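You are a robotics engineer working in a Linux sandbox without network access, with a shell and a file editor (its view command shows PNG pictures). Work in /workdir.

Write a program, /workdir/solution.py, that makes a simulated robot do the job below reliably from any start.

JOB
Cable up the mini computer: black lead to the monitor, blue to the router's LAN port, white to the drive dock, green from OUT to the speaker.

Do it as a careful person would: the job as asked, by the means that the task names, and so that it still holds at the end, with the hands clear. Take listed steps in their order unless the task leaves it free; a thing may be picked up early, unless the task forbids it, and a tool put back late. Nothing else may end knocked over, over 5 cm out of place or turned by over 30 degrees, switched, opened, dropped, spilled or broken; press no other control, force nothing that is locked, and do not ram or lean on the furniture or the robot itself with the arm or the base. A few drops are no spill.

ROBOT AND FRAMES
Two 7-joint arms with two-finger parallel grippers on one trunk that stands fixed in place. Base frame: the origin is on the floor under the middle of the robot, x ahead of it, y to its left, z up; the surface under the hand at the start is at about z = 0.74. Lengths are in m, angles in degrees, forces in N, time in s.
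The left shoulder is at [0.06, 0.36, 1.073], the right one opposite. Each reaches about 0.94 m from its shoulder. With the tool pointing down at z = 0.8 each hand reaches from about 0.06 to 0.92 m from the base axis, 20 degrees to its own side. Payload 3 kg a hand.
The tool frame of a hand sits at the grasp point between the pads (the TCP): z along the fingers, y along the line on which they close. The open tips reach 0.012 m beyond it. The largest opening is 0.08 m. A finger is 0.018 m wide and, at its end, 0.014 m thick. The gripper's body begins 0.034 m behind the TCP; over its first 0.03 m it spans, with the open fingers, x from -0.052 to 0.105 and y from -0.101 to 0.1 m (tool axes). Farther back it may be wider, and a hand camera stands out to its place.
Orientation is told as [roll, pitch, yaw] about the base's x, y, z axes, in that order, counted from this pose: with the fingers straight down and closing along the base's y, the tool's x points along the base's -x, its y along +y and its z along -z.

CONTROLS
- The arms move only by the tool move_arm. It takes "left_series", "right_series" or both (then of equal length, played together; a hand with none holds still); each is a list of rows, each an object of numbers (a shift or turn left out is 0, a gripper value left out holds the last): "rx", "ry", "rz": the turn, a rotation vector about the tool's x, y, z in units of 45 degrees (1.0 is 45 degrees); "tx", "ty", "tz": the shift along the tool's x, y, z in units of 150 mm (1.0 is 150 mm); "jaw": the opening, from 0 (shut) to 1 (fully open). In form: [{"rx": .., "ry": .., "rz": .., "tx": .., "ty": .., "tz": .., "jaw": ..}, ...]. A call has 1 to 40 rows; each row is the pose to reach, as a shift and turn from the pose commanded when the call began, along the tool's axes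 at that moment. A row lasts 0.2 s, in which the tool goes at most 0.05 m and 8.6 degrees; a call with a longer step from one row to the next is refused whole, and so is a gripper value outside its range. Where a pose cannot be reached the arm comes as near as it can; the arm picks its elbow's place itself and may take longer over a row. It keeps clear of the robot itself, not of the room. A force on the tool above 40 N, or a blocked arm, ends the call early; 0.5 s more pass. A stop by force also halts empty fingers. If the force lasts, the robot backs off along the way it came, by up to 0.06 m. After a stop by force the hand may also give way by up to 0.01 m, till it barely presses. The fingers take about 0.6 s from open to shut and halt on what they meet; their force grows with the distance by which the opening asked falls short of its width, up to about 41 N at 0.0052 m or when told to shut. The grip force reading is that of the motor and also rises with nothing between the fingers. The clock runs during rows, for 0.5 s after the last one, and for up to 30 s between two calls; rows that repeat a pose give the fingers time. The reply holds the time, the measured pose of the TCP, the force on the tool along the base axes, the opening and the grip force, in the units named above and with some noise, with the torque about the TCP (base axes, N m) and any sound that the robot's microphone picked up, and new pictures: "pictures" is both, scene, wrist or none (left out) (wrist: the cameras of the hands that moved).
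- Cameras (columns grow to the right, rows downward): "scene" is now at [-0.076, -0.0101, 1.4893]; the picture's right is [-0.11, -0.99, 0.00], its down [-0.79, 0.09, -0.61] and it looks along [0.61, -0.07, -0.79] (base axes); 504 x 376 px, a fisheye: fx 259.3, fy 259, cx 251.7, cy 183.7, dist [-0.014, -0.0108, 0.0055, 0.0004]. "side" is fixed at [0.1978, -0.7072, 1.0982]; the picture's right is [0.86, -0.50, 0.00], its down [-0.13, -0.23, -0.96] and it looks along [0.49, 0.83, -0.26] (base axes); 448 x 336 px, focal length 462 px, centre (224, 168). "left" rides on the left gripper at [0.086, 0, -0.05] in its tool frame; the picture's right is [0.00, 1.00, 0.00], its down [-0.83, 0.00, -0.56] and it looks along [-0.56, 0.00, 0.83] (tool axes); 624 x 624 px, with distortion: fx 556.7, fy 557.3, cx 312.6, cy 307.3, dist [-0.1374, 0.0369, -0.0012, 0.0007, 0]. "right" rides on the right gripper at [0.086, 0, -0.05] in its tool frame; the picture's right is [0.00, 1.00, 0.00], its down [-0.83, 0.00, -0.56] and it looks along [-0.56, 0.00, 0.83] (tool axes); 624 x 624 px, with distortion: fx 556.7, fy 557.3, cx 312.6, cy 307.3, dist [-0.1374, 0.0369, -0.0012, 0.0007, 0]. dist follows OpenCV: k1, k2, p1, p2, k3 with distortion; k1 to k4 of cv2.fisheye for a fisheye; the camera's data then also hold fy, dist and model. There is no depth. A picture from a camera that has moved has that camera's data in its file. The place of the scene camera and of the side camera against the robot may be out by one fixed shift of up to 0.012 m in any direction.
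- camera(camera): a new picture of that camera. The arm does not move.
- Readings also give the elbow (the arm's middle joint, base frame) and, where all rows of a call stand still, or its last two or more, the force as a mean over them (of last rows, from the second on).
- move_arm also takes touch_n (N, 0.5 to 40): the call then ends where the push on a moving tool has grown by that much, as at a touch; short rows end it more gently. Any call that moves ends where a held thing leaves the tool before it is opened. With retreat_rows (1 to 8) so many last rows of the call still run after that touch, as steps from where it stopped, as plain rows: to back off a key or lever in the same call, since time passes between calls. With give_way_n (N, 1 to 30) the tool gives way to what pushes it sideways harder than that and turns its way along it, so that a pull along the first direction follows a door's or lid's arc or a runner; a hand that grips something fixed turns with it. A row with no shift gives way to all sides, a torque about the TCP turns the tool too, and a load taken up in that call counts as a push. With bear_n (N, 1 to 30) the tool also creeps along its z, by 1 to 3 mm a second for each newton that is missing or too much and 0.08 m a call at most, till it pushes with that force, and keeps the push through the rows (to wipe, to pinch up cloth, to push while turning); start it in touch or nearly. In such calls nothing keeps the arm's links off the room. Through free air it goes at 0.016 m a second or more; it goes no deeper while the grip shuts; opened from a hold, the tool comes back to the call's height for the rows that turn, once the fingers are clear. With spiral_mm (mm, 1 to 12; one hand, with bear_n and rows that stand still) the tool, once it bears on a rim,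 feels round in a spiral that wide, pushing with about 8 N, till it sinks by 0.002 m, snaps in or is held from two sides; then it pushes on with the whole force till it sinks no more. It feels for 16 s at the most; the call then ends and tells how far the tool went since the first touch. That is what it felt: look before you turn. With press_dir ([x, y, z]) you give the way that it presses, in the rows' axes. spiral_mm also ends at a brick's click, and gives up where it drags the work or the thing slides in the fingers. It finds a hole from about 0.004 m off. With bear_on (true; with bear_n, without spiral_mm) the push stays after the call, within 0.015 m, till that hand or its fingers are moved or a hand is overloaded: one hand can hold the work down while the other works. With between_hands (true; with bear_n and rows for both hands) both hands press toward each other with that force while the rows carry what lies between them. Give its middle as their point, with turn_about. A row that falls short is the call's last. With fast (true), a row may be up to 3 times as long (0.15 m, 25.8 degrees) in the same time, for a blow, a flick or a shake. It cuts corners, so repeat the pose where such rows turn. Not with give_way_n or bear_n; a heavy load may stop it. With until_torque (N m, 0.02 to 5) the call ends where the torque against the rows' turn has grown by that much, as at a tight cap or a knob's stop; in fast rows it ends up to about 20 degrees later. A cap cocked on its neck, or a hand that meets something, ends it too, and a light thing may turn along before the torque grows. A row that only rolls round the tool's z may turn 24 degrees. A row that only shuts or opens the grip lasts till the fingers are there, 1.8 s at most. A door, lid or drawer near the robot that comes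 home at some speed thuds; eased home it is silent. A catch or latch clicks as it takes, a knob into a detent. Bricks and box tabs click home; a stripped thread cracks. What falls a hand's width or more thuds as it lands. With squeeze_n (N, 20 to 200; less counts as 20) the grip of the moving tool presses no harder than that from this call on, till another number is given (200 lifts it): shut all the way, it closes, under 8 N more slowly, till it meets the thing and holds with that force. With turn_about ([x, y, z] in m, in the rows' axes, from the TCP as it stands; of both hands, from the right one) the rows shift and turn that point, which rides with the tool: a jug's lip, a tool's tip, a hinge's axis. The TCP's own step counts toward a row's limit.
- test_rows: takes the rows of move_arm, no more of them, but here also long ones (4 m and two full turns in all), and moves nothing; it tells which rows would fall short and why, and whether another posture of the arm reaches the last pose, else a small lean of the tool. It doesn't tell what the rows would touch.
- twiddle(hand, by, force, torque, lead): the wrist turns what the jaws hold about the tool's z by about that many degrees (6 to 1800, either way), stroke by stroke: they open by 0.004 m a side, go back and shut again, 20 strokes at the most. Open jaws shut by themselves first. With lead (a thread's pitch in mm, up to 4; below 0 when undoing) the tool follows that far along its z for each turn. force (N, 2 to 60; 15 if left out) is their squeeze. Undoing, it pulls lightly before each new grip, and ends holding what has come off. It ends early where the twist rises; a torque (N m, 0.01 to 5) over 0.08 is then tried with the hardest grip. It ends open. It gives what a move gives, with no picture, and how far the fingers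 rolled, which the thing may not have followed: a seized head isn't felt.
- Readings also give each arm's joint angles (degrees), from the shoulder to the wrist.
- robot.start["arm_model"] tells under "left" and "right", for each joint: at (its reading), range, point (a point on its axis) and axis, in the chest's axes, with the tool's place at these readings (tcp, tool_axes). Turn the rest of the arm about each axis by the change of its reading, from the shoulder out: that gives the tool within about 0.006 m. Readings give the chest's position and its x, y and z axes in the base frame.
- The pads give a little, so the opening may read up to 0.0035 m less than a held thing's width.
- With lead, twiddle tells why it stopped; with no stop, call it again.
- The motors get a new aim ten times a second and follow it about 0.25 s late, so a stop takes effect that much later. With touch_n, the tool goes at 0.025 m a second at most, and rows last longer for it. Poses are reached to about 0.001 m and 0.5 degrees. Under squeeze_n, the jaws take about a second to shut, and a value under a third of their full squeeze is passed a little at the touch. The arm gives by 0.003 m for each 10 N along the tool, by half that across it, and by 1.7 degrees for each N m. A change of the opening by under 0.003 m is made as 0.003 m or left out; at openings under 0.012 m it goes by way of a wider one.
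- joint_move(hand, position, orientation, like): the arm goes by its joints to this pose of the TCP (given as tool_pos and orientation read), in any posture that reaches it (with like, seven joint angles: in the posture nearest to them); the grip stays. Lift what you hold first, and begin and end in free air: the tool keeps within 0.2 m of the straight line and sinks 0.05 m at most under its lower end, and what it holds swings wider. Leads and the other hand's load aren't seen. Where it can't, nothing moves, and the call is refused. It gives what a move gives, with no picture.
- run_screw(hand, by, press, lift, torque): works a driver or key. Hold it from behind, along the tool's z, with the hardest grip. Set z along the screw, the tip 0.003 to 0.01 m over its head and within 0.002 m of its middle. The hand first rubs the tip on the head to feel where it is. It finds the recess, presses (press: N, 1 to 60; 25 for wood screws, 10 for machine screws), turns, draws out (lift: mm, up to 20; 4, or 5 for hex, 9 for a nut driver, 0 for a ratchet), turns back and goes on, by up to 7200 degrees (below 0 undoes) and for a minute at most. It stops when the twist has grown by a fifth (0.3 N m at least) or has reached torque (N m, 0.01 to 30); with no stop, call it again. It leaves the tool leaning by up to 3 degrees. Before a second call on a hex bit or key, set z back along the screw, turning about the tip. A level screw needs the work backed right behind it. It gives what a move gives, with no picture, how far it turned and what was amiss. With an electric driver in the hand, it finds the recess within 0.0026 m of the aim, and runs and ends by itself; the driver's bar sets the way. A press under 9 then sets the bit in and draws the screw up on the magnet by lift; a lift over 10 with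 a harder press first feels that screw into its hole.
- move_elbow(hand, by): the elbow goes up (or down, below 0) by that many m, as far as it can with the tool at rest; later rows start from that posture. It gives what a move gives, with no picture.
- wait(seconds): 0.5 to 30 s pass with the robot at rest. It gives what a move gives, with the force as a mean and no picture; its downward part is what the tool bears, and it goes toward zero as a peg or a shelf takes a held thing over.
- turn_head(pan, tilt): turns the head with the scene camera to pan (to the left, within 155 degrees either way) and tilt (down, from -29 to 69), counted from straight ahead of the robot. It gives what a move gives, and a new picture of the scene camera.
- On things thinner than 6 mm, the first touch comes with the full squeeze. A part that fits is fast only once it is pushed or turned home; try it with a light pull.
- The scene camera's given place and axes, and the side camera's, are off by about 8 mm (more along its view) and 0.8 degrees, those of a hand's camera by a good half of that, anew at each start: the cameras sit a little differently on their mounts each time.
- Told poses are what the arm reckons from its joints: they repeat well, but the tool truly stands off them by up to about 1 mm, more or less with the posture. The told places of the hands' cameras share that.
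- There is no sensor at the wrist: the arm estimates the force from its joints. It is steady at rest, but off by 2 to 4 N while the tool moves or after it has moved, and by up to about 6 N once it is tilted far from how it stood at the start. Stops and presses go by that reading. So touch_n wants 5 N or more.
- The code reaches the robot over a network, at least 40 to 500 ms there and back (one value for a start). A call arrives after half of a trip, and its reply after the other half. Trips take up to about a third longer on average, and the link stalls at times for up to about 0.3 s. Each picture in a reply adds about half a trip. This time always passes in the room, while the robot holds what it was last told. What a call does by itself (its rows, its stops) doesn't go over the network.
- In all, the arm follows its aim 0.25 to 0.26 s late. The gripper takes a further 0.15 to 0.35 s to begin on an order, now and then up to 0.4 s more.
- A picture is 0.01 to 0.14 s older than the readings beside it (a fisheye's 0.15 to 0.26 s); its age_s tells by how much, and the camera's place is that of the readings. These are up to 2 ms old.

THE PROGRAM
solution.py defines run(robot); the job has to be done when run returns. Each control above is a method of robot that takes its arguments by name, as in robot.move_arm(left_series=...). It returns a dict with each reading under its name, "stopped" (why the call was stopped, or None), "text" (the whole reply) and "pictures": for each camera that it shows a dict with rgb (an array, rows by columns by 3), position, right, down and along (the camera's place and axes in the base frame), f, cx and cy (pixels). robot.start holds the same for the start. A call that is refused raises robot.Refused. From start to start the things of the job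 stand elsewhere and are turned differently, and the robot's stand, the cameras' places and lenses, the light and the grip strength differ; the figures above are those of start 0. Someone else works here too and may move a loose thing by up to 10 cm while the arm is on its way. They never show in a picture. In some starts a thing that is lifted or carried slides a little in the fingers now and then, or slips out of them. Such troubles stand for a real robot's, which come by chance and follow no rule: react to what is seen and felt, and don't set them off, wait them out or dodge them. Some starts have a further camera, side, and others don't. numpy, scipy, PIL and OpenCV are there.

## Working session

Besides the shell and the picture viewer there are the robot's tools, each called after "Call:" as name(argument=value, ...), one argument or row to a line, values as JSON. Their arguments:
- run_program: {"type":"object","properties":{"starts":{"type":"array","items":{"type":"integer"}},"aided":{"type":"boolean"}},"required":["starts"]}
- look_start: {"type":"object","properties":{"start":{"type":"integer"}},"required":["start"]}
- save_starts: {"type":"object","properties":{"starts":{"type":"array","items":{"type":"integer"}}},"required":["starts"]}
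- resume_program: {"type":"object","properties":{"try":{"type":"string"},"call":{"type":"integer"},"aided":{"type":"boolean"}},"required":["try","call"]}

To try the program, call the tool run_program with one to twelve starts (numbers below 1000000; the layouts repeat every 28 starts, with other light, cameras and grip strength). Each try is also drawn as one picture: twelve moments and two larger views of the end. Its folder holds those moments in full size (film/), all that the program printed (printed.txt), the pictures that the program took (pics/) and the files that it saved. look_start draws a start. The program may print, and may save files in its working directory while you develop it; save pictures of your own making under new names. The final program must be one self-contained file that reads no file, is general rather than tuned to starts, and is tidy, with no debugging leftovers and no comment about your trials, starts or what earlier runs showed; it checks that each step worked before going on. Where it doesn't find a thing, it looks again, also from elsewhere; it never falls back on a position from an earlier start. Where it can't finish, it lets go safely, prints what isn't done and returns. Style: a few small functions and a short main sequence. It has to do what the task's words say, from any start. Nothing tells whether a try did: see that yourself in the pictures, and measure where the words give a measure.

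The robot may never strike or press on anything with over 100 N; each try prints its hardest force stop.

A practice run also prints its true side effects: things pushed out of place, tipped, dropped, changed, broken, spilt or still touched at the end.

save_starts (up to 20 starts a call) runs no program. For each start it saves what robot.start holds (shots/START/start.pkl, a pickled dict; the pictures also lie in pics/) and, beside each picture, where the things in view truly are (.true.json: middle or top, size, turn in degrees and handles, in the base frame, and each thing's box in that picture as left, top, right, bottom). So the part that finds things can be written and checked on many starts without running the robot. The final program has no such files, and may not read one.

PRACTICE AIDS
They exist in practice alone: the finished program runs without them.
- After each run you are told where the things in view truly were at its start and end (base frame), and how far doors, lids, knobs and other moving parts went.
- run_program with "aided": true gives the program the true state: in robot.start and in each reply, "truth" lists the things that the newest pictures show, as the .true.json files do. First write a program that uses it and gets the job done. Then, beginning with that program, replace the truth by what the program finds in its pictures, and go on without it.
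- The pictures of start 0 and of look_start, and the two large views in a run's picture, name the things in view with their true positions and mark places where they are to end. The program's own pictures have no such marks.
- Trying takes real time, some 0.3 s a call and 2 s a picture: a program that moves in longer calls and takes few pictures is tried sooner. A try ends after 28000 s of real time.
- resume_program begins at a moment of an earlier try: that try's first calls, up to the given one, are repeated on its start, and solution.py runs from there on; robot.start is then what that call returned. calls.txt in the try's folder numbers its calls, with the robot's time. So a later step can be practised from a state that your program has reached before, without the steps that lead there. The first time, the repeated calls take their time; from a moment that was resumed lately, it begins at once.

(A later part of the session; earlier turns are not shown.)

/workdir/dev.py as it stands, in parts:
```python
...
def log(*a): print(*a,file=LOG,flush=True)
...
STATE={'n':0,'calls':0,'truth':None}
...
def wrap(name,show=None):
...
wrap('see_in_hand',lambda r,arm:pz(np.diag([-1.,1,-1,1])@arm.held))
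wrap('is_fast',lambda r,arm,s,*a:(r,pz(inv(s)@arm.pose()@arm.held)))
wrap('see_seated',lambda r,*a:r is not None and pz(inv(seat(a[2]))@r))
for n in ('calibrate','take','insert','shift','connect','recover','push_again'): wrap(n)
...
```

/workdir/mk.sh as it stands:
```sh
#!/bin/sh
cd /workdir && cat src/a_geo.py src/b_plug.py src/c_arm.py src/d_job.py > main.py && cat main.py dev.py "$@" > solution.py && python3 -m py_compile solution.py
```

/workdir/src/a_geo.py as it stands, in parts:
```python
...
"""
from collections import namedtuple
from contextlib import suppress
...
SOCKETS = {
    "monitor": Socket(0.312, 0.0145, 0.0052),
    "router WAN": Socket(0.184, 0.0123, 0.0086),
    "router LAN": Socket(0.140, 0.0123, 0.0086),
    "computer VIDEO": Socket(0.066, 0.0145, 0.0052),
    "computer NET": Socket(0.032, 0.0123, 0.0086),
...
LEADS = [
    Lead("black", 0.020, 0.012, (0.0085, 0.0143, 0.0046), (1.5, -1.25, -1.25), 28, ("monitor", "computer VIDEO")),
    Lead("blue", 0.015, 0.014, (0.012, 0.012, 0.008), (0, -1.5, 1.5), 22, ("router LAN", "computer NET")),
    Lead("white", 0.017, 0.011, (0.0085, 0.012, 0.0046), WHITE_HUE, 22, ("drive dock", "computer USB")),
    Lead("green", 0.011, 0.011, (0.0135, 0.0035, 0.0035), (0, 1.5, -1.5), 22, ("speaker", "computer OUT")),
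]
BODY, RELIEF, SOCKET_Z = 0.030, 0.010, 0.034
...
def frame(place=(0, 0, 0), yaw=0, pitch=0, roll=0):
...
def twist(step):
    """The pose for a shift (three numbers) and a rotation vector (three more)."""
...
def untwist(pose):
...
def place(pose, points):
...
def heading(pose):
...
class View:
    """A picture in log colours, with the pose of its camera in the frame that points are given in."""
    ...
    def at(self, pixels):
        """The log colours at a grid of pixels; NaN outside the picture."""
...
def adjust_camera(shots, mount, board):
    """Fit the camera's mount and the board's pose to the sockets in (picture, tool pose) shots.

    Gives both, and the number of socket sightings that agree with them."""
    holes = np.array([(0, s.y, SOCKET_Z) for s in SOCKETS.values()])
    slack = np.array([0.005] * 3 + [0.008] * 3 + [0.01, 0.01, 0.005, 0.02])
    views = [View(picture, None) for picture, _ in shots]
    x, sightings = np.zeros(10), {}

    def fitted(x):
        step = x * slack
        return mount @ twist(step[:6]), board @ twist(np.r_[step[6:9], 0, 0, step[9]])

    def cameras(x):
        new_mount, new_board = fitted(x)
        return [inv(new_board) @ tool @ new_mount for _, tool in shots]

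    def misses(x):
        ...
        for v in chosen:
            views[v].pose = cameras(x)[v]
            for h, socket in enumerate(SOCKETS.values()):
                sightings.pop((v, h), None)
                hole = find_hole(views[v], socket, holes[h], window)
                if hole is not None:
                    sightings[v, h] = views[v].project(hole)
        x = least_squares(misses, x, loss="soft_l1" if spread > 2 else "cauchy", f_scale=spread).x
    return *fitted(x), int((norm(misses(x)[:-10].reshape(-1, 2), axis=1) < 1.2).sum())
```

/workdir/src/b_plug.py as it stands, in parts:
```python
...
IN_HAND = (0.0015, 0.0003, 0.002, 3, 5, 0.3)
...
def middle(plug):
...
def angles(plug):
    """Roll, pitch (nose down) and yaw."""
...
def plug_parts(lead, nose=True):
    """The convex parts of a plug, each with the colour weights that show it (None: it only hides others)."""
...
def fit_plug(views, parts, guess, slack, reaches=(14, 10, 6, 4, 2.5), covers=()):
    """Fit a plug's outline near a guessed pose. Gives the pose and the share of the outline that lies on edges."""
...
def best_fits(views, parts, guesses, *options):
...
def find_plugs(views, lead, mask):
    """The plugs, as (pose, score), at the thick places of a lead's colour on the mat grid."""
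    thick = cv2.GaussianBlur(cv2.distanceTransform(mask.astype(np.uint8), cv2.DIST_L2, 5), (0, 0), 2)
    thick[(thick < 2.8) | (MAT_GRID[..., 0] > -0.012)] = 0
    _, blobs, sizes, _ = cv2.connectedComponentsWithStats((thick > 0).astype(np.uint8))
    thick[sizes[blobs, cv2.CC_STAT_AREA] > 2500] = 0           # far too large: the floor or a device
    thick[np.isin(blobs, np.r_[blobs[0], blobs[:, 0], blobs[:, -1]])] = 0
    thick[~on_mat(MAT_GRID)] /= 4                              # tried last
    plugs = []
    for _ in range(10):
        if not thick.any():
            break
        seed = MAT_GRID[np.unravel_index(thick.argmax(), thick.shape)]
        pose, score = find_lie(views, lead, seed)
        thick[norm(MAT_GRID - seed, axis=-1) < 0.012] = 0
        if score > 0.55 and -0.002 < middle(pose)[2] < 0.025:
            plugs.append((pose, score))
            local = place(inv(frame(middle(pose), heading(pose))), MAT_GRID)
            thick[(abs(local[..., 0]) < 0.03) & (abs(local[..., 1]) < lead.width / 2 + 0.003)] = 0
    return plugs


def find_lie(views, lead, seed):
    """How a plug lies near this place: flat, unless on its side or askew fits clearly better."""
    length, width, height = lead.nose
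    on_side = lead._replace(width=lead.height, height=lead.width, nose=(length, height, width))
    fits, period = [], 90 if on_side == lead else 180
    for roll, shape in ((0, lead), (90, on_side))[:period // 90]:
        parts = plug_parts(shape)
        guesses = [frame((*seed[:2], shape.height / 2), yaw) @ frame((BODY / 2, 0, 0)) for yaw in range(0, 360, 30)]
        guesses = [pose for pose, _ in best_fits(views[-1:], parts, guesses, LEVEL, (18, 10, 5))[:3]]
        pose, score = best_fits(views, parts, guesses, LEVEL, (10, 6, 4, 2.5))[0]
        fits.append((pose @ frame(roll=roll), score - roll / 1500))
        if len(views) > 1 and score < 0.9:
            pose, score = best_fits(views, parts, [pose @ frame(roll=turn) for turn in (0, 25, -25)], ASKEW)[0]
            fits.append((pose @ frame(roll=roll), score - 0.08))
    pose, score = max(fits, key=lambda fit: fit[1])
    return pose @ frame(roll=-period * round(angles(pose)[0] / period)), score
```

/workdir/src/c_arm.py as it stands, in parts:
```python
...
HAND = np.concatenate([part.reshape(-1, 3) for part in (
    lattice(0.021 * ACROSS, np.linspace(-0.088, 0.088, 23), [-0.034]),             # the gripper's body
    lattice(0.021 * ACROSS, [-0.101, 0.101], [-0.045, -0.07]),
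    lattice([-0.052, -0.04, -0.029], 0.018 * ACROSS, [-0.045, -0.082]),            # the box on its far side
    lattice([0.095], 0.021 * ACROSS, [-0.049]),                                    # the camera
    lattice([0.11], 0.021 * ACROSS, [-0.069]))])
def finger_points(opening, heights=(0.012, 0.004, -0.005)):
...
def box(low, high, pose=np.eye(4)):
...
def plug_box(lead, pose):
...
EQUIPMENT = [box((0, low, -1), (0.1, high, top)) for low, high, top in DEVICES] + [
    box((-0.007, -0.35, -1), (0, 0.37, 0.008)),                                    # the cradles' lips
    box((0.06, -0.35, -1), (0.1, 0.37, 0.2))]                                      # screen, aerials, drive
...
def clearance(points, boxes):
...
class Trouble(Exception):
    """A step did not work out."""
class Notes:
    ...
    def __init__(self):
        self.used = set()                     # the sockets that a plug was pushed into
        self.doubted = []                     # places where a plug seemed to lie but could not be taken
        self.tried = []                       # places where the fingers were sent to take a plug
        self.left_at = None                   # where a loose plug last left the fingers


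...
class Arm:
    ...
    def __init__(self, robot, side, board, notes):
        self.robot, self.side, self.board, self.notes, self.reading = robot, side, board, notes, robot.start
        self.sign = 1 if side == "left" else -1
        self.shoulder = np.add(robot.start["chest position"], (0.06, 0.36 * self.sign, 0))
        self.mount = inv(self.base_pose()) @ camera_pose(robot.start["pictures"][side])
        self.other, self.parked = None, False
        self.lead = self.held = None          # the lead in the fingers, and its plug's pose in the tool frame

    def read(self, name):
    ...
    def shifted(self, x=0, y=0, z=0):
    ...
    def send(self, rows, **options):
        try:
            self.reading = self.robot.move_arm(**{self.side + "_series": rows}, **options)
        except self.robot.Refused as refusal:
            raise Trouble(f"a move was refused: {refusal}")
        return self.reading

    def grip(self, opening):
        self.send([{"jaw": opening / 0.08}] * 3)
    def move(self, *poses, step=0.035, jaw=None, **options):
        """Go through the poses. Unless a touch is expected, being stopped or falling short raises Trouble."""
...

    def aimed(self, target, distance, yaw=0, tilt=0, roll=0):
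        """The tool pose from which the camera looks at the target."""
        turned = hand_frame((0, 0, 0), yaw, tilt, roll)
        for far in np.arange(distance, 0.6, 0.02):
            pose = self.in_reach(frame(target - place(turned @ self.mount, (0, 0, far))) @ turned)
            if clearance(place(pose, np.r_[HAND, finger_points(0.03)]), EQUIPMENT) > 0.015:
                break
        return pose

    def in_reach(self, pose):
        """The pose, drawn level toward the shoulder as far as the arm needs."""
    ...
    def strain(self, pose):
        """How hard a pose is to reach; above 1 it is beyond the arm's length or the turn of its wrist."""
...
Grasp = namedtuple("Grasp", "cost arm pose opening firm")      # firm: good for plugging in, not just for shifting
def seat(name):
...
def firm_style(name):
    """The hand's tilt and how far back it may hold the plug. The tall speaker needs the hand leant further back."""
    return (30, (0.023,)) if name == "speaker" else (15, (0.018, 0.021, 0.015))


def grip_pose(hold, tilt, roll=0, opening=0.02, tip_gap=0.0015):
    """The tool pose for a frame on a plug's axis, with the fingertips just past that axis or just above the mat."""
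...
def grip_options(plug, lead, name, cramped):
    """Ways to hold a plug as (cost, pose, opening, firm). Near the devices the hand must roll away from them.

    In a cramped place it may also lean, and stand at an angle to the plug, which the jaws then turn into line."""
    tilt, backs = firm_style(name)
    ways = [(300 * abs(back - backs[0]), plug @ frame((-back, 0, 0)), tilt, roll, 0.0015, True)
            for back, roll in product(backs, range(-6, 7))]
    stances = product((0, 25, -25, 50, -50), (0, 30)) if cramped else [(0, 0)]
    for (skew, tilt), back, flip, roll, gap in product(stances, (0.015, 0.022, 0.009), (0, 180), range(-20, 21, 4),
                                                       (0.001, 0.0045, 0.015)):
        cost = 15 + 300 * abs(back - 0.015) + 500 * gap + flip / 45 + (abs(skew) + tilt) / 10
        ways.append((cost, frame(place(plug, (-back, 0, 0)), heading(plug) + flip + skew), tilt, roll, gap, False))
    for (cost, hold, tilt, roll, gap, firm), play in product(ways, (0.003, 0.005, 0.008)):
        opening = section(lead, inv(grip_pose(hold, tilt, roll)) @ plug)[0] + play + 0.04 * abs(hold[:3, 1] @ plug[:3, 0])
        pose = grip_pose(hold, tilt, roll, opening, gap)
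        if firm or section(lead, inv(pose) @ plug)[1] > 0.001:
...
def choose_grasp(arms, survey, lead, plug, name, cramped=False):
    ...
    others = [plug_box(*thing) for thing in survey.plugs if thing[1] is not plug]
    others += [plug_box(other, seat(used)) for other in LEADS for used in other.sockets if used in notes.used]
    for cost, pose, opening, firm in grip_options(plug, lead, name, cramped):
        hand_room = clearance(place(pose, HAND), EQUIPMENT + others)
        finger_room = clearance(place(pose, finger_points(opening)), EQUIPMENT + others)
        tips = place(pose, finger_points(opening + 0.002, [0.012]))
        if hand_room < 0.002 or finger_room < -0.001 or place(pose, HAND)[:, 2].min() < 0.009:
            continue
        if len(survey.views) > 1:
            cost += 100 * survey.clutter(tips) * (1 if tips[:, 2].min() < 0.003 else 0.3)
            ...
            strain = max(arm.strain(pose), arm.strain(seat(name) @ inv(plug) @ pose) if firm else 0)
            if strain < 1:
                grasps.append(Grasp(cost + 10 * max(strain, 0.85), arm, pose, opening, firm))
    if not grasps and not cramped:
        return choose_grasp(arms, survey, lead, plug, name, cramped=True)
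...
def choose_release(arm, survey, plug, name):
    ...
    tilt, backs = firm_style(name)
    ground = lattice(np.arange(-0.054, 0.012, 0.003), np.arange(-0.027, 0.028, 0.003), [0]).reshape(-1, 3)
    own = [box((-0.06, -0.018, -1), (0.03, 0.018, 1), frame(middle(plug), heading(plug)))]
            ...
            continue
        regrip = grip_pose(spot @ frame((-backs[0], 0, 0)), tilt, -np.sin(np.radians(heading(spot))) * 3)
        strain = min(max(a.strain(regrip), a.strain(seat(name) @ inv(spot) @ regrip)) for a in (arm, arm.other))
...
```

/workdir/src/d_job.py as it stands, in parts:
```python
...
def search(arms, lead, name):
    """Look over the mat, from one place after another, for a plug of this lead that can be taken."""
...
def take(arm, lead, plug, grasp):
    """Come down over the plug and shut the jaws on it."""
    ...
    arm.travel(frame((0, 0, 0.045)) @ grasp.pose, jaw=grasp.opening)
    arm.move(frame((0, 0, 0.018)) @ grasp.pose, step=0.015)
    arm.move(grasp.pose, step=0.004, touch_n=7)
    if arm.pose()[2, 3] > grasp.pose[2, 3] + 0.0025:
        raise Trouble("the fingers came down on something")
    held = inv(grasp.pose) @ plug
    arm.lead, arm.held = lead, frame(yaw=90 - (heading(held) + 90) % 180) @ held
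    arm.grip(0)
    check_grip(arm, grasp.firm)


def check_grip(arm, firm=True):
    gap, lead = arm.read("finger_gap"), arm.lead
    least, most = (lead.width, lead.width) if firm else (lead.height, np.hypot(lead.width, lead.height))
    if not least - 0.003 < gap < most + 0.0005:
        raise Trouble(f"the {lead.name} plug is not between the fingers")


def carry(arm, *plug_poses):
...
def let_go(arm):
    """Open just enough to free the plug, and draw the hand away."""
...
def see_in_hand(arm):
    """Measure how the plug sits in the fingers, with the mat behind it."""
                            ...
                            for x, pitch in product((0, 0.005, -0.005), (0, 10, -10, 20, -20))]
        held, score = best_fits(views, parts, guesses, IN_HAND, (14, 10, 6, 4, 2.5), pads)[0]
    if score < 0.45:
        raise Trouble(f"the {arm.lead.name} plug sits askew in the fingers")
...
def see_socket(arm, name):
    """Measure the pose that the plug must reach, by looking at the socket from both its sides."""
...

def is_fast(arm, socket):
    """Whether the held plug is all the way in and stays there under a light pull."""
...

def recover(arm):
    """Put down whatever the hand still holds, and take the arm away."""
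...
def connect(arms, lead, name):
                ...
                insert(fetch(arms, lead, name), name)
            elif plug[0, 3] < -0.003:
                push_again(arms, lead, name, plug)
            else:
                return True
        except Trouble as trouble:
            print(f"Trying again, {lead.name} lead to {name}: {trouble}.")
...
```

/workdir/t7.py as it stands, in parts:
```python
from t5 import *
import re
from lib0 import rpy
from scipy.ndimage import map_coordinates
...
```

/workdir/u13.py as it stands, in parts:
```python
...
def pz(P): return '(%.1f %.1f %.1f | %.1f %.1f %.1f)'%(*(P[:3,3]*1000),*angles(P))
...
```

```bash
cd /workdir && python3 - <<'EOF'
import re
def sub(f,a,b):
    s=open(f).read(); assert s.count(a)==1,(f,a,s.count(a)); open(f,'w').write(s.replace(a,b))
A,B,C,D='src/a_geo.py','src/b_plug.py','src/c_arm.py','src/d_job.py'
# --- calibration: the board lies at the table's height
sub(A,'''    slack = np.array([0.005] * 3 + [0.008] * 3 + [0.01, 0.01, 0.005, 0.02])
    views = [View(picture, None) for picture, _ in shots]
    x, sightings = np.zeros(10), {}
''','''    slack = np.array([0.005] * 3 + [0.008] * 3 + [0.01, 0.01, 0.02])
    views = [View(picture, None) for picture, _ in shots]
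    x, sightings = np.zeros(9), {}
''')
sub(A,'board @ twist(np.r_[step[6:9], 0, 0, step[9]])','board @ twist(np.r_[step[6:8], 0, 0, 0, step[8]])')
sub(A,'misses(x)[:-10]','misses(x)[:-len(x)]')
sub(A,'from collections import namedtuple','import re\nfrom collections import Counter, namedtuple')
sub(A,'(0, -1.5, 1.5), 22,','(0, -1.5, 1.5), 28,')
# --- plugs do not lie under the mat
sub(B,'''    return pose @ frame(roll=-period * round(angles(pose)[0] / period)), score''',
'''    pose = pose @ frame(roll=-period * round(angles(pose)[0] / period))
    lowest = place(pose, plug_parts(lead)[0][0])[:, 2].min()
    return frame((0, 0, np.clip(-lowest, 0, 0.003))) @ pose, score''')
sub(B,'-0.002 < middle(pose)[2] < 0.025','0.001 < middle(pose)[2] < 0.025')
# --- notes, sounds
sub(C,'''        self.used = set()                     # the sockets that a plug was pushed into
''','''        self.used = set()                     # the sockets that a plug was pushed into
        self.home = set()                     # those in which it was heard to snap home
        self.pushes = Counter()               # how often the plug in each socket was pushed again
''')
sub(C,'''        self.other, self.parked = None, False
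''','''        self.other, self.parked, self.snapped = None, False, False
''')
sub(C,'''            raise Trouble(f"a move was refused: {refusal}")
        return self.reading
''','''            raise Trouble(f"a move was refused: {refusal}")
        self.snapped |= bool(re.search(r"heard:.*(snap|click)", self.reading["text"]))
        return self.reading
''')
sub(C,'''    def aimed(self,''','''    def out_of_sight(self, point):
        """How far a point in the tool frame lies below the lower margin of the picture, as a slope."""
        lens = self.robot.start["pictures"][self.side]
        _, down, along = place(inv(self.mount), point)
        return max(down / along - (len(lens["rgb"]) - 8 - lens["cy"]) / lens["fy"], 0)

    def aimed(self,''')
sub(C,'''    """The hand's tilt and how far back it may hold the plug. The tall speaker needs the hand leant further back."""
    return (30, (0.023,)) if name == "speaker" else (15, (0.018, 0.021, 0.015))
''','''    """The hand's tilts and how far back it may hold the plug, best first. The tall speaker needs it leant far back."""
    return ((30,), (0.023,)) if name == "speaker" else ((15, 21, 27), (0.018, 0.021, 0.015))


def firm_pose(plug, name, roll=0):
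    tilts, backs = firm_style(name)
    return grip_pose(plug @ frame((-backs[0], 0, 0)), tilts[0], roll)
''')
sub(C,'''    tilt, backs = firm_style(name)
    ways = [(300 * abs(back - backs[0]), plug @ frame((-back, 0, 0)), tilt, roll, 0.0015, True)
            for back, roll in product(backs, range(-6, 7))]
''','''    tilts, backs = firm_style(name)
    ways = [(0.3 * (tilt - tilts[0]) + 300 * abs(back - backs[0]), plug @ frame((-back, 0, 0)), tilt, roll, 0.0015, True)
            for tilt, back, roll in product(tilts, backs, range(-6, 7))]
''')
sub(C,'''    others += [plug_box(other, seat(used)) for other in LEADS for used in other.sockets if used in notes.used]
''','''    others += [plug_box(other, seat(used)) for other in LEADS for used in other.sockets if used in notes.used]
    cords = [box((-0.075, -0.007, -1), (0, 0.007, 0.003), seat(used)) for used in notes.used - {name}]
''')
sub(C,'''        hand_room = clearance(place(pose, HAND), EQUIPMENT + others)
        finger_room = clearance(place(pose, finger_points(opening)), EQUIPMENT + others)
        tips = place(pose, finger_points(opening + 0.002, [0.012]))
        if hand_room < 0.002 or finger_room < -0.001 or place(pose, HAND)[:, 2].min() < 0.009:
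            continue
''','''        hand, fingers = place(pose, HAND), place(pose, finger_points(opening))
        hand_room, finger_room = clearance(hand, EQUIPMENT + others), clearance(fingers, EQUIPMENT + others)
        if hand_room < 0.002 or finger_room < -0.001 or hand[:, 2].min() < 0.009:
            continue
        if cords:
            cost += 4000 * max(0.003 - clearance(np.r_[hand, fingers], cords), 0)
        tips = place(pose, finger_points(opening + 0.002, [0.012]))
''')
sub(C,'''            if strain < 1:
                grasps.append(Grasp(cost + 10 * max(strain, 0.85), arm, pose, opening, firm))
''','''            unseen = firm * arm.out_of_sight(place(inv(pose) @ plug, (0, 0, lead.height / 2)))
            if strain < 1:
                grasps.append(Grasp(cost + 10 * max(strain, 0.85) + min(400 * unseen, 8), arm, pose, opening, firm))
''')
sub(C,'''    tilt, backs = firm_style(name)
    ground =''','''    ground =''')
sub(C,'''grip_pose(spot @ frame((-backs[0], 0, 0)), tilt, -np.sin(np.radians(heading(spot))) * 3)''','''firm_pose(spot, name, -3 * np.sin(np.radians(heading(spot))))''')
# --- job
sub(D,'''    arm.move(frame((0, 0, 0.018)) @ grasp.pose, step=0.015)
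    arm.move(grasp.pose, step=0.004, touch_n=7)
''','''    arm.move(frame((0, 0, 0.038)) @ grasp.pose)
    arm.move(grasp.pose, step=0.004, touch_n=7)
''')
sub(D,'''    held = inv(grasp.pose) @ plug
    arm.lead, arm.held = lead, frame(yaw=90 - (heading(held) + 90) % 180) @ held
    arm.grip(0)
    check_grip(arm, grasp.firm)


def check_grip(arm, firm=True):
    gap, lead = arm.read("finger_gap"), arm.lead
    least, most = (lead.width, lead.width) if firm else (lead.height, np.hypot(lead.width, lead.height))
    if not least - 0.003 < gap < most + 0.0005:
        raise Trouble(f"the {lead.name} plug is not between the fingers")
''','''    arm.lead, arm.held, arm.snapped = lead, inv(grasp.pose) @ plug, False
    arm.grip(0)
    check_grip(arm, grasp.firm)
    if arm.read("finger_gap") < lead.width + 0.004:           # the jaws have turned it into line
        arm.held = frame(yaw=90 - (heading(arm.held) + 90) % 180) @ arm.held


def check_grip(arm, firm=True):
    gap, lead = arm.read("finger_gap"), arm.lead
    least, most = (lead.width, lead.width) if firm else (lead.height, np.hypot(lead.width, BODY + RELIEF))
    if not least - 0.003 < gap < most + 0.0005:
        raise Trouble(f"the {lead.name} plug is not between the fingers")
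''')
sub(D,'''        held, score = best_fits(views, parts, guesses, IN_HAND, (14, 10, 6, 4, 2.5), pads)[0]
''','''        fits = [fit_plug(views, parts, guess, IN_HAND, covers=pads) for guess in guesses]
        held, score = max(fits, key=lambda fit: fit[1] - 0.3 * norm(untwist(inv(arm.held) @ fit[0])[3:]))
''')
s=open(D).read()
i,j=s.index('def is_fast('),s.index('def recover(')
s=s[:i]+'''def holds(arm):
    """Whether the held plug stays where it is under a light pull."""
    start = arm.pose()
    arm.move(arm.shifted(x=-0.0035), step=0.002, touch_n=15)
    if start[0, 3] - arm.pose()[0, 3] > 0.0025:
        return False
    arm.move(arm.shifted(x=0.002))
    return True


def push_home(arm, name, socket):
    """Push the held plug straight in; if it does not snap, feel for the hole and push harder. Tells whether it holds."""
    arm.notes.used.add(name)
    arm.notes.home.discard(name)
    depth = -(inv(socket) @ arm.pose() @ arm.held)[0, 3]
    arm.move(arm.shifted(x=max(depth, 0) + 0.013), step=0.0015, touch_n=arm.lead.push)
    if not arm.snapped:
        arm.send([{}] * 3, bear_n=30, spiral_mm=3, press_dir=arm.pose()[0, :3].tolist())
    arm.snapped &= (fast := holds(arm))
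    if arm.snapped:
        arm.notes.home.add(name)
    return fast


def insert(arm, name):
    """Bring the held plug to the socket, plug it in and let go."""
    y = (arm.pose() @ arm.held)[1, 3]
    carry(arm, arm.in_reach(frame((-0.095, y, 0.045)) @ inv(arm.held)) @ arm.held)
    for _ in range(3):
        carry(arm, frame((-0.085, SOCKETS[name].y, 0.048)))
        socket = see_socket(arm, name)
        carry(arm, socket @ frame((-0.085, 0, 0.008)))
        see_in_hand(arm)
        if clearance(place(seat(name) @ inv(arm.held), HAND), EQUIPMENT) < 0.001:
            raise Trouble("the hand would touch the device")
        carry(arm, socket @ frame((-0.075, 0, 0.004)), socket @ frame((-arm.lead.nose[0] - 0.015, 0, 0)))
        for gap in (0.007, 0.003):
            carry(arm, socket @ frame((-arm.lead.nose[0] - gap, 0, 0)))
        arm.notes.pushes[name] = 0
        if push_home(arm, name, socket) or not draw_back(arm):
            return let_go(arm)
    raise Trouble(f"the {arm.lead.name} plug did not go in")


def draw_back(arm):
    """Draw the held plug away from the socket, unless it sticks there. Tells whether it came free."""
    goal = arm.shifted(x=-0.025)
    arm.move(goal, step=0.004, touch_n=12)
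    return arm.pose()[0, 3] < goal[0, 3] + 0.005


def push_again(arms, lead, name, plug):
    """Take a plug that may stand out of its socket where it is, and push it home."""
    pose = firm_pose(plug, name)
    arm = min(arms, key=lambda a: a.strain(pose))
    arm.notes.pushes[name] += 1
    take(arm, lead, plug, Grasp(0, arm, pose, lead.width + 0.008, True))
    push_home(arm, name, seat(name))
    let_go(arm)


'''+s[j:]
open(D,'w').write(s)
sub(D,'''            elif plug[0, 3] < -0.003:
                push_again(arms, lead, name, plug)
            else:
                return True
''','''            elif name in notes.home and plug[0, 3] > -0.004:
                return True
            elif notes.pushes[name] < 2:
                push_again(arms, lead, name, plug)
            else:
                return name in notes.home or plug[0, 3] > -0.0015
''')
sub('dev.py',"wrap('is_fast',lambda r,arm,s,*a:(r,pz(inv(s)@arm.pose()@arm.held)))","wrap('push_home',lambda r,arm,n,s,*a:(r,'SNAP' if arm.snapped else 'NO-SNAP',pz(inv(s)@arm.pose()@arm.held)))")
EOF
./mk.sh && python3 u13.py | head -30; cat shots/0/pics/*scene*.true.json | head -60
```

```text
0 (744.4 -7.3 746.0 | 0.0 0.0 -1.8) lF0.77/0.78 l-0.82/0.96 lF0.75/0.83 lF0.69/0.89 rF0.73/0.80 rF0.68/0.90 rF0.73/0.70 r-0.81/0.97
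1 (777.6 50.4 746.0 | 0.0 0.0 -6.8) lF0.80/0.86 l-0.84/0.97 lF0.78/0.86 lF0.72/0.89 rF0.80/0.85 rF0.75/0.98 rF0.79/0.73 r-0.88/1.05
2 (776.0 80.3 746.0 | 0.0 0.0 -1.4) lF0.77/0.82 l-0.82/0.95 lF0.75/0.84 lF0.69/0.87 rF0.82/0.88 rF0.77/1.00 rF0.82/0.77 r-0.90/1.07
3 (810.0 182.5 746.0 | 0.0 0.0 0.0) lF0.80/0.87 l-0.83/0.95 lF0.77/0.86 lF0.71/0.88 rF0.94/0.99 r-0.93/1.18 rF0.93/0.87 l-0.89/1.11
4 (783.9 51.4 746.0 | 0.0 0.0 -2.9) lF0.80/0.84 l-0.84/0.97 lF0.77/0.86 lF0.72/0.90 rF0.81/0.87 rF0.76/0.99 rF0.81/0.76 r-0.89/1.06
5 (788.4 58.7 746.0 | 0.0 0.0 1.0) lF0.79/0.82 l-0.84/0.97 lF0.77/0.85 lF0.71/0.90 rF0.83/0.90 rF0.78/1.00 rF0.83/0.79 r-0.91/1.07
6 (761.4 84.2 746.0 | 0.0 0.0 -1.8) lF0.75/0.80 l-0.79/0.93 lF0.73/0.82 lF0.67/0.85 rF0.81/0.87 rF0.76/0.99 rF0.80/0.75 r-0.89/1.06
7 (797.8 81.4 746.0 | 0.0 0.0 1.5) lF0.80/0.83 l-0.84/0.98 lF0.77/0.86 lF0.72/0.90 rF0.86/0.92 rF0.80/1.00 rF0.86/0.82 r-0.93/1.10
8 (765.9 50.9 746.0 | 0.0 0.0 -2.9) lF0.77/0.82 l-0.82/0.95 lF0.75/0.84 lF0.69/0.88 rF0.79/0.85 rF0.74/0.97 rF0.79/0.74 r-0.87/1.04
9 (800.0 84.7 746.0 | 0.0 0.0 -0.7) lF0.80/0.85 l-0.84/0.98 lF0.78/0.87 lF0.72/0.90 rF0.86/0.92 rF0.81/1.00 rF0.85/0.81 r-0.94/1.10
10 (742.5 24.7 746.0 | 0.0 0.0 0.4) lF0.75/0.76 l-0.80/0.93 lF0.72/0.80 lF0.67/0.86 rF0.75/0.82 rF0.70/0.92 rF0.75/0.72 r-0.83/0.99
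11 (757.2 62.6 746.0 | 0.0 0.0 -4.0) lF0.76/0.81 l-0.80/0.93 lF0.74/0.82 lF0.68/0.86 rF0.79/0.84 rF0.74/0.97 rF0.78/0.72 r-0.87/1.04
12 (774.5 -7.4 746.0 | 0.0 0.0 -6.3) lF0.82/0.86 l-0.86/1.00 lF0.80/0.88 lF0.74/0.92 rF0.76/0.82 rF0.71/0.94 rF0.76/0.72 r-0.84/1.01
13 (778.9 165.9 746.0 | 0.0 0.0 -6.2) lF0.77/0.87 l-0.80/0.92 lF0.75/0.84 lF0.69/0.85 rF0.89/0.93 r-0.89/1.13 rF0.87/0.79 r-0.97/1.15
14 (779.3 81.2 746.0 | 0.0 0.0 1.7) lF0.77/0.80 l-0.82/0.95 lF0.75/0.83 lF0.69/0.88 rF0.83/0.90 rF0.78/1.00 rF0.83/0.79 r-0.91/1.07
15 (772.6 60.2 746.0 | 0.0 0.0 6.2) lF0.76/0.76 l-0.81/0.95 lF0.74/0.82 lF0.68/0.88 rF0.82/0.89 rF0.76/0.97 rF0.83/0.81 r-0.89/1.05
16 (791.0 50.2 746.0 | 0.0 0.0 -0.7) lF0.80/0.83 l-0.85/0.98 lF0.78/0.86 lF0.72/0.91 rF0.82/0.89 rF0.77/0.99 rF0.82/0.78 r-0.90/1.07
17 (792.5 45.7 746.0 | 0.0 0.0 0.4) lF0.80/0.83 l-0.85/0.99 lF0.78/0.86 lF0.72/0.91 rF0.83/0.89 rF0.77/0.99 rF0.83/0.79 r-0.90/1.06
18 (818.9 132.6 746.0 | 0.0 0.0 -2.2) lF0.82/0.89 l-0.86/0.98 lF0.80/0.89 lF0.74/0.91 rF0.91/0.97 r-0.90/1.15 rF0.90/0.84 r-0.99/1.16
19 (774.0 51.7 746.0 | 0.0 0.0 -0.7) lF0.78/0.81 l-0.82/0.96 lF0.76/0.84 lF0.70/0.89 rF0.80/0.87 rF0.75/0.97 rF0.80/0.76 r-0.88/1.05
20 (754.0 -16.0 746.0 | 0.0 0.0 -3.4) lF0.79/0.81 l-0.84/0.98 lF0.77/0.85 lF0.71/0.90 rF0.74/0.80 rF0.68/0.90 rF0.74/0.70 r-0.81/0.97
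21 (768.6 79.1 746.0 | 0.0 0.0 2.7) lF0.75/0.78 l-0.80/0.94 lF0.73/0.81 lF0.67/0.86 rF0.82/0.89 rF0.77/0.99 rF0.82/0.78 r-0.90/1.06
22 (794.3 111.8 746.0 | 0.0 0.0 2.4) lF0.78/0.82 l-0.82/0.96 lF0.76/0.84 lF0.70/0.88 rF0.87/0.94 rF0.81/1.00 rF0.87/0.83 r-0.95/1.11
23 (781.0 44.3 746.0 | 0.0 0.0 0.7) lF0.79/0.81 l-0.83/0.97 lF0.76/0.85 lF0.71/0.90 rF0.81/0.88 rF0.76/0.98 rF0.81/0.78 r-0.89/1.05
24 (780.5 59.0 746.0 | 0.0 0.0 -4.6) lF0.80/0.85 l-0.83/0.97 lF0.77/0.86 lF0.71/0.89 rF0.81/0.87 rF0.76/0.99 rF0.80/0.75 r-0.89/1.06
25 (793.0 68.1 746.0 | 0.0 0.0 5.4) lF0.78/0.79 l-0.84/0.98 lF0.76/0.84 lF0.71/0.90 rF0.85/0.92 rF0.81/1.00 rF0.86/0.83 r-0.92/1.08
26 (734.5 64.1 746.0 | 0.0 0.0 -0.4) lF0.72/0.75 l-0.77/0.90 lF0.70/0.78 lF0.64/0.83 rF0.76/0.82 rF0.71/0.94 rF0.76/0.72 r-0.84/1.01
27 (755.4 80.6 746.0 | 0.0 0.0 -2.5) lF0.75/0.80 l-0.79/0.92 lF0.72/0.81 lF0.67/0.85 rF0.80/0.85 rF0.75/0.98 rF0.79/0.74 r-0.88/1.05
{"time_s": 0.0, "things": [{"name": "black lead", "centre": [0.673, 0.22, 0.749], "corners": [[0.69, 0.102, 0.752], [0.696, 0.318, 0.748], [0.666, 0.323, 0.748], [0.648, 0.104, 0.752]], "top_z": 0.752, "box": [144, 148, 196, 160]}, {"name": "black plug", "centre": [0.689, 0.075, 0.752], "size": [0.02, 0.012, 0.039], "yaw": 178.0, "tilt": 90, "foot_top_z": [0.746, 0.758], "box": [196, 145, 207, 150]}, {"name": "black plug", "centre": [0.647, 0.076, 0.752], "size": [0.02, 0.012, 0.039], "yaw": 178.0, "tilt": 90, "foot_top_z": [0.746, 0.758]}, {"name": "blue lead", "centre": [0.597, 0.222, 0.749], "corners": [[0.614, 0.105, 0.753], [0.614, 0.323, 0.748], [0.587, 0.322, 0.748], [0.572, 0.106, 0.753]], "top_z": 0.753, "box": [141, 160, 195, 175]}, {"name": "blue plug", "centre": [0.613, 0.075, 0.753], "size": [0.015, 0.014, 0.043], "yaw": 178.0, "tilt": 90, "foot_top_z":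 [0.746, 0.76], "box": [195, 158, 209, 163]}, {"name": "blue plug", "centre": [0.571, 0.077, 0.753], "size": [0.015, 0.014, 0.043], "yaw": 178.0, "tilt": 90, "foot_top_z": [0.746, 0.76], "box": [194, 165, 208, 171]}, {"name": "white lead", "centre": [0.582, -0.227, 0.748], "corners": [[0.59, -0.332, 0.748], [0.607, -0.111, 0.751], [0.565, -0.11, 0.751], [0.562, -0.33, 0.748]], "top_z": 0.751, "box": [252, 155, 308, 167]}, {"name": "white plug", "centre": [0.608, -0.084, 0.751], "size": [0.017, 0.011, 0.039], "yaw": -2.0, "tilt": 90, "foot_top_z": [0.746, 0.757]}, {"name": "white plug", "centre": [0.566, -0.082, 0.751], "size": [0.017, 0.011, 0.039], "yaw": -2.0, "tilt": 90, "foot_top_z": [0.746, 0.757]}, {"name": "green lead", "centre": [0.658, -0.23, 0.748], "corners": [[0.666, -0.334, 0.748], [0.683, -0.114, 0.751], [0.641, -0.112, 0.751], [0.638, -0.332, 0.748]], "top_z": 0.751, "box": [250, 142, 304, 153]}, {"name": "green plug", "centre": [0.684, -0.084, 0.751], "size": [0.011, 0.011, 0.044], "yaw": -2.0, "tilt": 90, "foot_top_z": [0.746, 0.757]}, {"name": "green plug", "centre": [0.642, -0.082, 0.751], "size": [0.011, 0.011, 0.044], "yaw": -2.0, "tilt": 90, "foot_top_z": [0.746, 0.757]}, {"name": "speaker", "centre": [0.786, -0.304, 0.821], "size": [0.1, 0.1, 0.15], "yaw": -92.0, "tilt": 0, "foot_top_z": [0.746, 0.896], "box": [275, 96, 307, 135]}, {"name": "drive dock", "centre": [0.79, -0.174, 0.807], "size": [0.104, 0.1, 0.122], "yaw": -92.0, "tilt": 0, "foot_top_z": [0.746, 0.868], "box": [246, 103, 274, 135]}, {"name": "small monitor", "centre": [0.805, 0.303, 0.837], "size": [0.172, 0.1, 0.182], "yaw": -92.0, "tilt": 0, "foot_top_z": [0.746, 0.928], "box": [124, 97, 171, 144]}, {"name": "door lever", "centre": [0.389, 0.572, 1.021], "handles": [[0.358, 0.494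, 1.022]], "moves": "turns", "axis": [0.0, -1.0, 0.0], "pivot": [0.428, 0.552, 1.02], "now": -0.0, "shut_open": [0.0, 40.0], "box": [48, 158, 64, 193]}]}
```

```bash
cd /workdir && python3 - <<'EOF'
s=open('dev.py').read()
s=s.replace("wrap('see_seated',lambda r,*a:r is not None and pz(inv(seat(a[2]))@r))",'''def true_gap(arms,lead,name):
    T=STATE['truth']
    if not T: return ''
    B=inv(arms[0].board); at=seat(name)[:3,3]
    P=[(place(B,t['centre']),t) for t in T if t['name']==lead.name+' plug']
    D=[(place(B,t['centre']),t) for t in T if t.get('size',[0])[0]>0.09 and 0.77<t['centre'][2]<0.85]
    if not P or not D: return ''
    p,t=min(P,key=lambda q:norm(q[0]-at)); d,u=min(D,key=lambda q:abs(q[0][1]-at[1]))
    return 'TRUE tip %.1f of %.1f (%s face %.1f)'%((p[0]+t['size'][2]/2-(d[0]-u['size'][1]/2))*1000,lead.nose[0]*1000,u['name'],(d[0]-u['size'][1]/2)*1000)
wrap('see_seated',lambda r,*a:(r is not None and pz(inv(seat(a[2]))@r),true_gap(*a)))''')
open('dev.py','w').write(s)
EOF
./mk.sh
```

```text
(no output)
```

Call:
run_program(
  starts=[2,18],
  aided=true,
)

```text
start 2: the program ran to its end; ended at 516 s after 313 calls; force stops 0; side effects: none; picture: runs/016_start2/film.png
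truly, at the start (base frame, m): black lead middle [0.703, 0.307, 0.749]; black plug middle [0.72, 0.162, 0.752], turned 179.0 degrees; black plug middle [0.678, 0.163, 0.752], turned 179.0 degrees; blue lead middle [0.627, 0.309, 0.749]; blue plug middle [0.644, 0.162, 0.753], turned 179.0 degrees; blue plug middle [0.602, 0.163, 0.753], turned 179.0 degrees; white lead middle [0.615, -0.141, 0.748]; white plug middle [0.64, 0.003, 0.751], turned -1.0 degrees; white plug middle [0.598, 0.004, 0.751], turned -1.0 degrees; green lead middle [0.691, -0.143, 0.748]; green plug middle [0.716, 0.004, 0.751], turned -1.0 degrees; green plug middle [0.674, 0.005, 0.751], turned -1.0 degrees; speaker middle [0.82, -0.216, 0.821], turned -91.0 degrees; drive dock middle [0.823, -0.086, 0.807], turned -91.0 degrees; small monitor middle [0.834, 0.391, 0.837], turned -91.0 degrees; router middle [0.831, 0.241, 0.816], turned -91.0 degrees
truly, at the end (base frame, m): black lead middle [0.661, 0.273, 0.761]; black plug middle [0.768, 0.147, 0.78], turned -94.0 degrees; black plug middle [0.774, 0.392, 0.78], turned -90.0 degrees; blue lead middle [0.63, 0.187, 0.758]; blue plug middle [0.772, 0.22, 0.78], turned -91.0 degrees; blue plug middle [0.77, 0.113, 0.78], turned -93.0 degrees; white lead middle [0.629, -0.022, 0.759]; white plug middle [0.762, -0.085, 0.78], turned -91.0 degrees; white plug middle [0.766, 0.078, 0.78], turned -90.0 degrees; green lead middle [0.664, -0.084, 0.763]; green plug middle [0.768, 0.045, 0.78], turned -91.0 degrees; green plug middle [0.762, -0.214, 0.78], turned -92.0 degrees; door lever middle [0.389, 0.622, 1.021], turned to -0.0 degrees (shut 0.0, open 40.0)
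truly, parts that move: door lever turns from 0 (shut) to 40 (open) degrees: -0 at the start, -0 to -0 on the way, -0 at the end
All four leads are plugged in at both ends.

start 18: the program ran to its end; ended at 648 s after 334 calls; force stops 0; side effects: none; picture: runs/016_start18/film.png
truly, at the start (base frame, m): black lead middle [0.748, 0.36, 0.749]; black plug middle [0.764, 0.215, 0.752], turned 178.0 degrees; black plug middle [0.722, 0.217, 0.752], turned 178.0 degrees; blue lead middle [0.672, 0.363, 0.749]; blue plug middle [0.688, 0.216, 0.753], turned 178.0 degrees; blue plug middle [0.646, 0.217, 0.753], turned 178.0 degrees; white lead middle [0.656, -0.087, 0.748]; white plug middle [0.682, 0.057, 0.751], turned -2.0 degrees; white plug middle [0.64, 0.059, 0.751], turned -2.0 degrees; green lead middle [0.731, -0.089, 0.748]; green plug middle [0.758, 0.057, 0.751], turned -2.0 degrees; green plug middle [0.716, 0.058, 0.751], turned -2.0 degrees; speaker middle [0.859, -0.164, 0.821], turned -92.0 degrees; door lever middle [0.389, 0.672, 1.021], turned to -0.0 degrees (shut 0.0, open 40.0); drive dock middle [0.864, -0.034, 0.807], turned -92.0 degrees
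truly, at the end (base frame, m): black lead middle [0.715, 0.328, 0.761]; black plug middle [0.812, 0.199, 0.78], turned -94.0 degrees; black plug middle [0.82, 0.444, 0.78], turned -90.0 degrees; blue lead middle [0.673, 0.236, 0.758]; blue plug middle [0.816, 0.272, 0.78], turned -91.0 degrees; blue plug middle [0.813, 0.165, 0.78], turned -94.0 degrees; white lead middle [0.671, 0.031, 0.759]; white plug middle [0.803, -0.032, 0.78], turned -92.0 degrees; white plug middle [0.809, 0.13, 0.779], turned -89.0 degrees; green lead middle [0.706, -0.031, 0.764]; green plug middle [0.81, 0.097, 0.78], turned -92.0 degrees; green plug middle [0.801, -0.162, 0.78], turned -92.0 degrees; door lever middle [0.389, 0.672, 1.021], turned to -0.0 degrees (shut 0.0, open 40.0)
truly, parts that move: door lever turns from 0 (shut) to 40 (open) degrees: -0 at the start, -0 to -0 on the way, -0 at the end
All four leads are plugged in at both ends.
```

```bash
cd /workdir; cat > brief.sh <<'EOF'
#!/bin/sh
for r in "$@"; do echo "== $r"; grep -E '^> (insert|shift|push_again|recover)|push_home|see_seated|see_in_hand|fit hand|^!!|heard: (pop|thud)|END|passed its limit' $r/log.txt | sed 's/np.float64//g' | cut -c1-150 | awk '/^> insert/{printf "\n%s %s %s|",$3,$4,$5; next} /fit hand/{sub(/.*change/,""); printf " hand%s",$0; next} /see_in_hand/{next} /push_home/{sub(/.*push_home/,""); printf "%s",$0; next} /see_seated/{sub(/.*see_seated/,""); printf "\n      seen%s",$0; next} {printf "\n   %s",$0}'; echo; done
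EOF
chmod +x brief.sh; ./brief.sh runs/016_start2 runs/016_start18
```

```text
== runs/016_start2

left monitor | hand (2.5 0.2 -1.4 | 1.0 -1.8 0.3) score 0.89 (first 0.89 of 1) (True, 'SNAP', '(2.8 0.3 -0.8 | -0.2 0.9 -0.0)')
      seen ('(1.8 0.7 0.2 | -0.1 -0.3 0.4)', 'TRUE tip 9.5 of 8.5 (small monitor face 0.5)')
left computer VIDEO| hand (0.9 -0.3 0.2 | 0.7 -0.1 0.0) score 0.76 (first 0.76 of 1) (True, 'SNAP', '(0.9 -0.2 -0.8 | -0.1 0.3 -0.1)')
      seen ('(0.8 -0.1 -0.6 | 0.1 0.5 -0.9)', 'TRUE tip 8.0 of 8.5 (mini computer face 0.6)')
left router LAN| hand (-0.5 0.1 0.1 | -2.4 0.4 -0.1) score 0.88 (first 0.88 of 1) (True, 'SNAP', '(-1.5 -0.3 0.3 | 0.3 -0.0 -0.0)')
      seen ('(0.6 0.4 0.1 | -0.1 0.1 0.5)', 'TRUE tip 12.0 of 12.0 (router face 0.9)')
left computer NET| hand (-0.5 0.2 0.1 | -2.1 0.7 -0.2) score 0.88 (first 0.88 of 1) (True, 'SNAP', '(0.3 -0.3 0.0 | 3.6 3.8 0.2)')
      seen ('(1.2 0.1 0.8 | -0.1 -0.1 0.6)', 'TRUE tip 12.8 of 12.0 (mini computer face 1.6)')
right drive dock| hand (0.6 0.8 0.3 | 1.0 -0.5 0.2) score 1.00 (first 1.00 of 1) (True, 'SNAP', '(0.2 0.1 -0.0 | 0.1 0.1 -0.1)')
      seen ('(-0.4 -0.1 0.1 | -0.1 0.1 -0.0)', 'TRUE tip 8.5 of 8.5 (drive dock face 0.3)')
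right computer USB| hand (-0.5 0.7 1.0 | 1.5 -0.4 -0.0) score 1.00 (first 1.00 of 1) (True, 'SNAP', '(-0.0 -0.1 0.0 | -0.2 -0.1 0.1)')
      seen ('(0.2 -0.2 0.6 | 0.1 -0.3 -0.0)', 'TRUE tip 7.5 of 8.5 (mini computer face 1.6)')
right speaker | hand (0.4 0.5 -0.8 | 0.1 -2.9 -0.1) score 0.97 (first 0.97 of 1) (True, 'SNAP', '(-0.7 0.2 -0.1 | -0.3 0.1 -0.1)')
      seen ('(0.7 0.1 0.3 | -0.4 -0.2 0.5)', 'TRUE tip 14.0 of 13.5 (speaker face 0.3)')
   > shift right
left computer OUT| hand (-0.7 0.0 0.2 | -0.8 -1.9 0.1) score 0.97 (first 0.97 of 1) (True, 'SNAP', '(-1.6 0.3 0.0 | 0.1 -0.1 -0.2)')
      seen ('(-0.3 0.6 0.6 | 0.7 -0.1 0.1)', 'TRUE tip 13.8 of 13.5 (mini computer face 0.6)')
      seen ('(2.0 0.2 0.4 | -0.2 -0.4 1.2)', 'TRUE tip 8.5 of 8.5 (small monitor face 1.5)')
      seen ('(1.6 0.6 -0.8 | -0.0 0.7 -2.0)', 'TRUE tip 9.0 of 8.5 (mini computer face 0.6)')
      seen ('(0.3 0.3 0.3 | -0.0 0.1 0.5)', 'TRUE tip 13.0 of 12.0 (router face 0.9)')
      seen ('(1.0 0.7 0.4 | 0.2 -0.0 -1.0)', 'TRUE tip 13.7 of 12.0 (mini computer face 0.6)')
      seen ('(-0.2 -0.3 0.2 | 0.0 -0.0 0.5)', 'TRUE tip 8.5 of 8.5 (drive dock face 0.3)')
      seen ('(-0.3 -0.3 0.5 | -0.2 -0.2 1.2)', 'TRUE tip 8.5 of 8.5 (mini computer face 0.6)')
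      seen ('(-0.1 0.5 0.7 | -0.2 -0.2 -0.3)', 'TRUE tip 14.0 of 13.5 (speaker face 0.3)')
      seen ('(-0.3 0.1 -0.2 | 0.7 0.2 0.5)', 'TRUE tip 13.8 of 13.5 (mini computer face 0.6)')
   END real 678 s
== runs/016_start18

left monitor | hand (-0.7 -0.9 0.4 | -0.1 -0.2 -0.5) score 0.73 (first 0.73 of 17) (True, 'SNAP', '(-0.1 -0.3 -0.3 | 0.2 0.4 0.1)')
      seen ('(0.2 -0.3 0.1 | -0.0 -0.3 0.6)', 'TRUE tip 8.5 of 8.5 (small monitor face 0.5)')
   > shift left
left computer VIDEO| hand (-0.5 -0.9 0.4 | 0.3 -0.3 -0.1) score 0.78 (first 0.78 of 1) (True, 'SNAP', '(0.7 0.1 -0.3 | -0.2 0.4 -0.0)')
      seen ('(0.0 -0.0 -0.8 | 0.2 0.6 -0.3)', 'TRUE tip 8.0 of 8.5 (mini computer face 1.0)')
left router LAN| hand (-1.6 -0.7 0.5 | 2.0 0.4 -0.3) score 0.81 (first 0.81 of 1) (True, 'NO-SNAP', '(-8.6 -0.7 0.4 | -0.3 2.2 2.2)')
      seen ('(-5.0 0.5 -0.3 | -0.5 0.2 2.5)', 'TRUE tip 7.3 of 12.0 (router face 1.1)')
   > push_again blue router LAN (True, 'SNAP', '(0.3 0.6 0.1 | -0.3 0.3 2.5)')
      seen ('(-0.4 0.4 -0.2 | -0.3 0.2 1.7)', 'TRUE tip 12.3 of 12.0 (router face 1.1)')
left computer NET| hand (-1.2 -0.7 0.4 | 0.8 0.6 -0.2) score 0.87 (first 0.87 of 1) (True, 'SNAP', '(0.5 -0.1 -0.0 | -0.3 0.0 -0.2)')
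      seen ('(0.8 0.2 0.2 | -0.1 0.1 -0.0)', 'TRUE tip 13.3 of 12.0 (mini computer face 1.0)')
right drive dock| hand (-0.4 0.9 1.3 | -0.4 0.8 0.4) score 1.00 (first 1.00 of 1) (True, 'SNAP', '(-0.4 0.2 0.4 | 0.2 0.2 0.1)')
      seen ('(0.3 -0.1 0.3 | -0.6 -0.1 -0.4)', 'TRUE tip 8.5 of 8.5 (drive dock face 1.2)')
left computer USB| hand (0.4 -0.7 0.1 | -0.6 0.5 0.0) score 0.98 (first 0.98 of 1) (True, 'SNAP', '(-1.2 -0.2 -0.5 | 0.1 0.0 0.0)')
      seen ('(-0.8 -0.4 -0.1 | -0.0 0.0 -0.1)', 'TRUE tip 7.5 of 8.5 (mini computer face 2.0)')
right speaker | hand (-0.6 0.8 -0.0 | -1.1 -0.6 0.0) score 0.87 (first 0.87 of 1) (True, 'SNAP', '(0.6 0.4 -0.3 | 0.1 0.1 -0.4)')
      seen ('(0.5 0.1 0.6 | -0.2 -0.3 -0.2)', 'TRUE tip 14.0 of 13.5 (speaker face 1.0)')
   > shift left
left computer OUT| hand (-0.1 -0.6 1.4 | -2.8 -1.3 -0.1) score 0.93 (first 0.93 of 1) (True, 'SNAP', '(-0.5 0.5 -0.0 | -0.3 0.2 0.1)')
      seen ('(-0.2 -0.2 0.2 | -0.5 0.0 0.1)', 'TRUE tip 12.3 of 13.5 (mini computer face 2.0)')
      seen ('(0.6 -0.8 0.1 | -0.1 -0.3 2.2)', 'TRUE tip 8.5 of 8.5 (small monitor face 0.5)')
      seen ('(1.1 0.1 -0.5 | 0.2 0.5 -1.7)', 'TRUE tip 8.0 of 8.5 (mini computer face 2.0)')
      seen ('(-0.3 -0.3 0.1 | -0.2 0.1 1.5)', 'TRUE tip 12.3 of 12.0 (router face 1.1)')
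      seen ('(0.7 0.2 0.2 | -0.1 0.0 -1.2)', 'TRUE tip 12.3 of 12.0 (mini computer face 2.0)')
      seen ('(0.2 -0.2 0.6 | 0.6 -0.6 0.5)', 'TRUE tip 8.5 of 8.5 (drive dock face 1.2)')
      seen ('(-0.1 -0.4 0.0 | 0.1 0.1 2.6)', 'TRUE tip 7.6 of 8.5 (mini computer face 2.0)')
      seen ('(0.9 -0.1 0.4 | -0.3 -0.2 -0.3)', 'TRUE tip 14.0 of 13.5 (speaker face 1.0)')
      seen ('(-0.1 -0.5 -0.2 | -0.4 0.2 -0.0)', 'TRUE tip 12.3 of 13.5 (mini computer face 2.0)')
   END real 778 s
```

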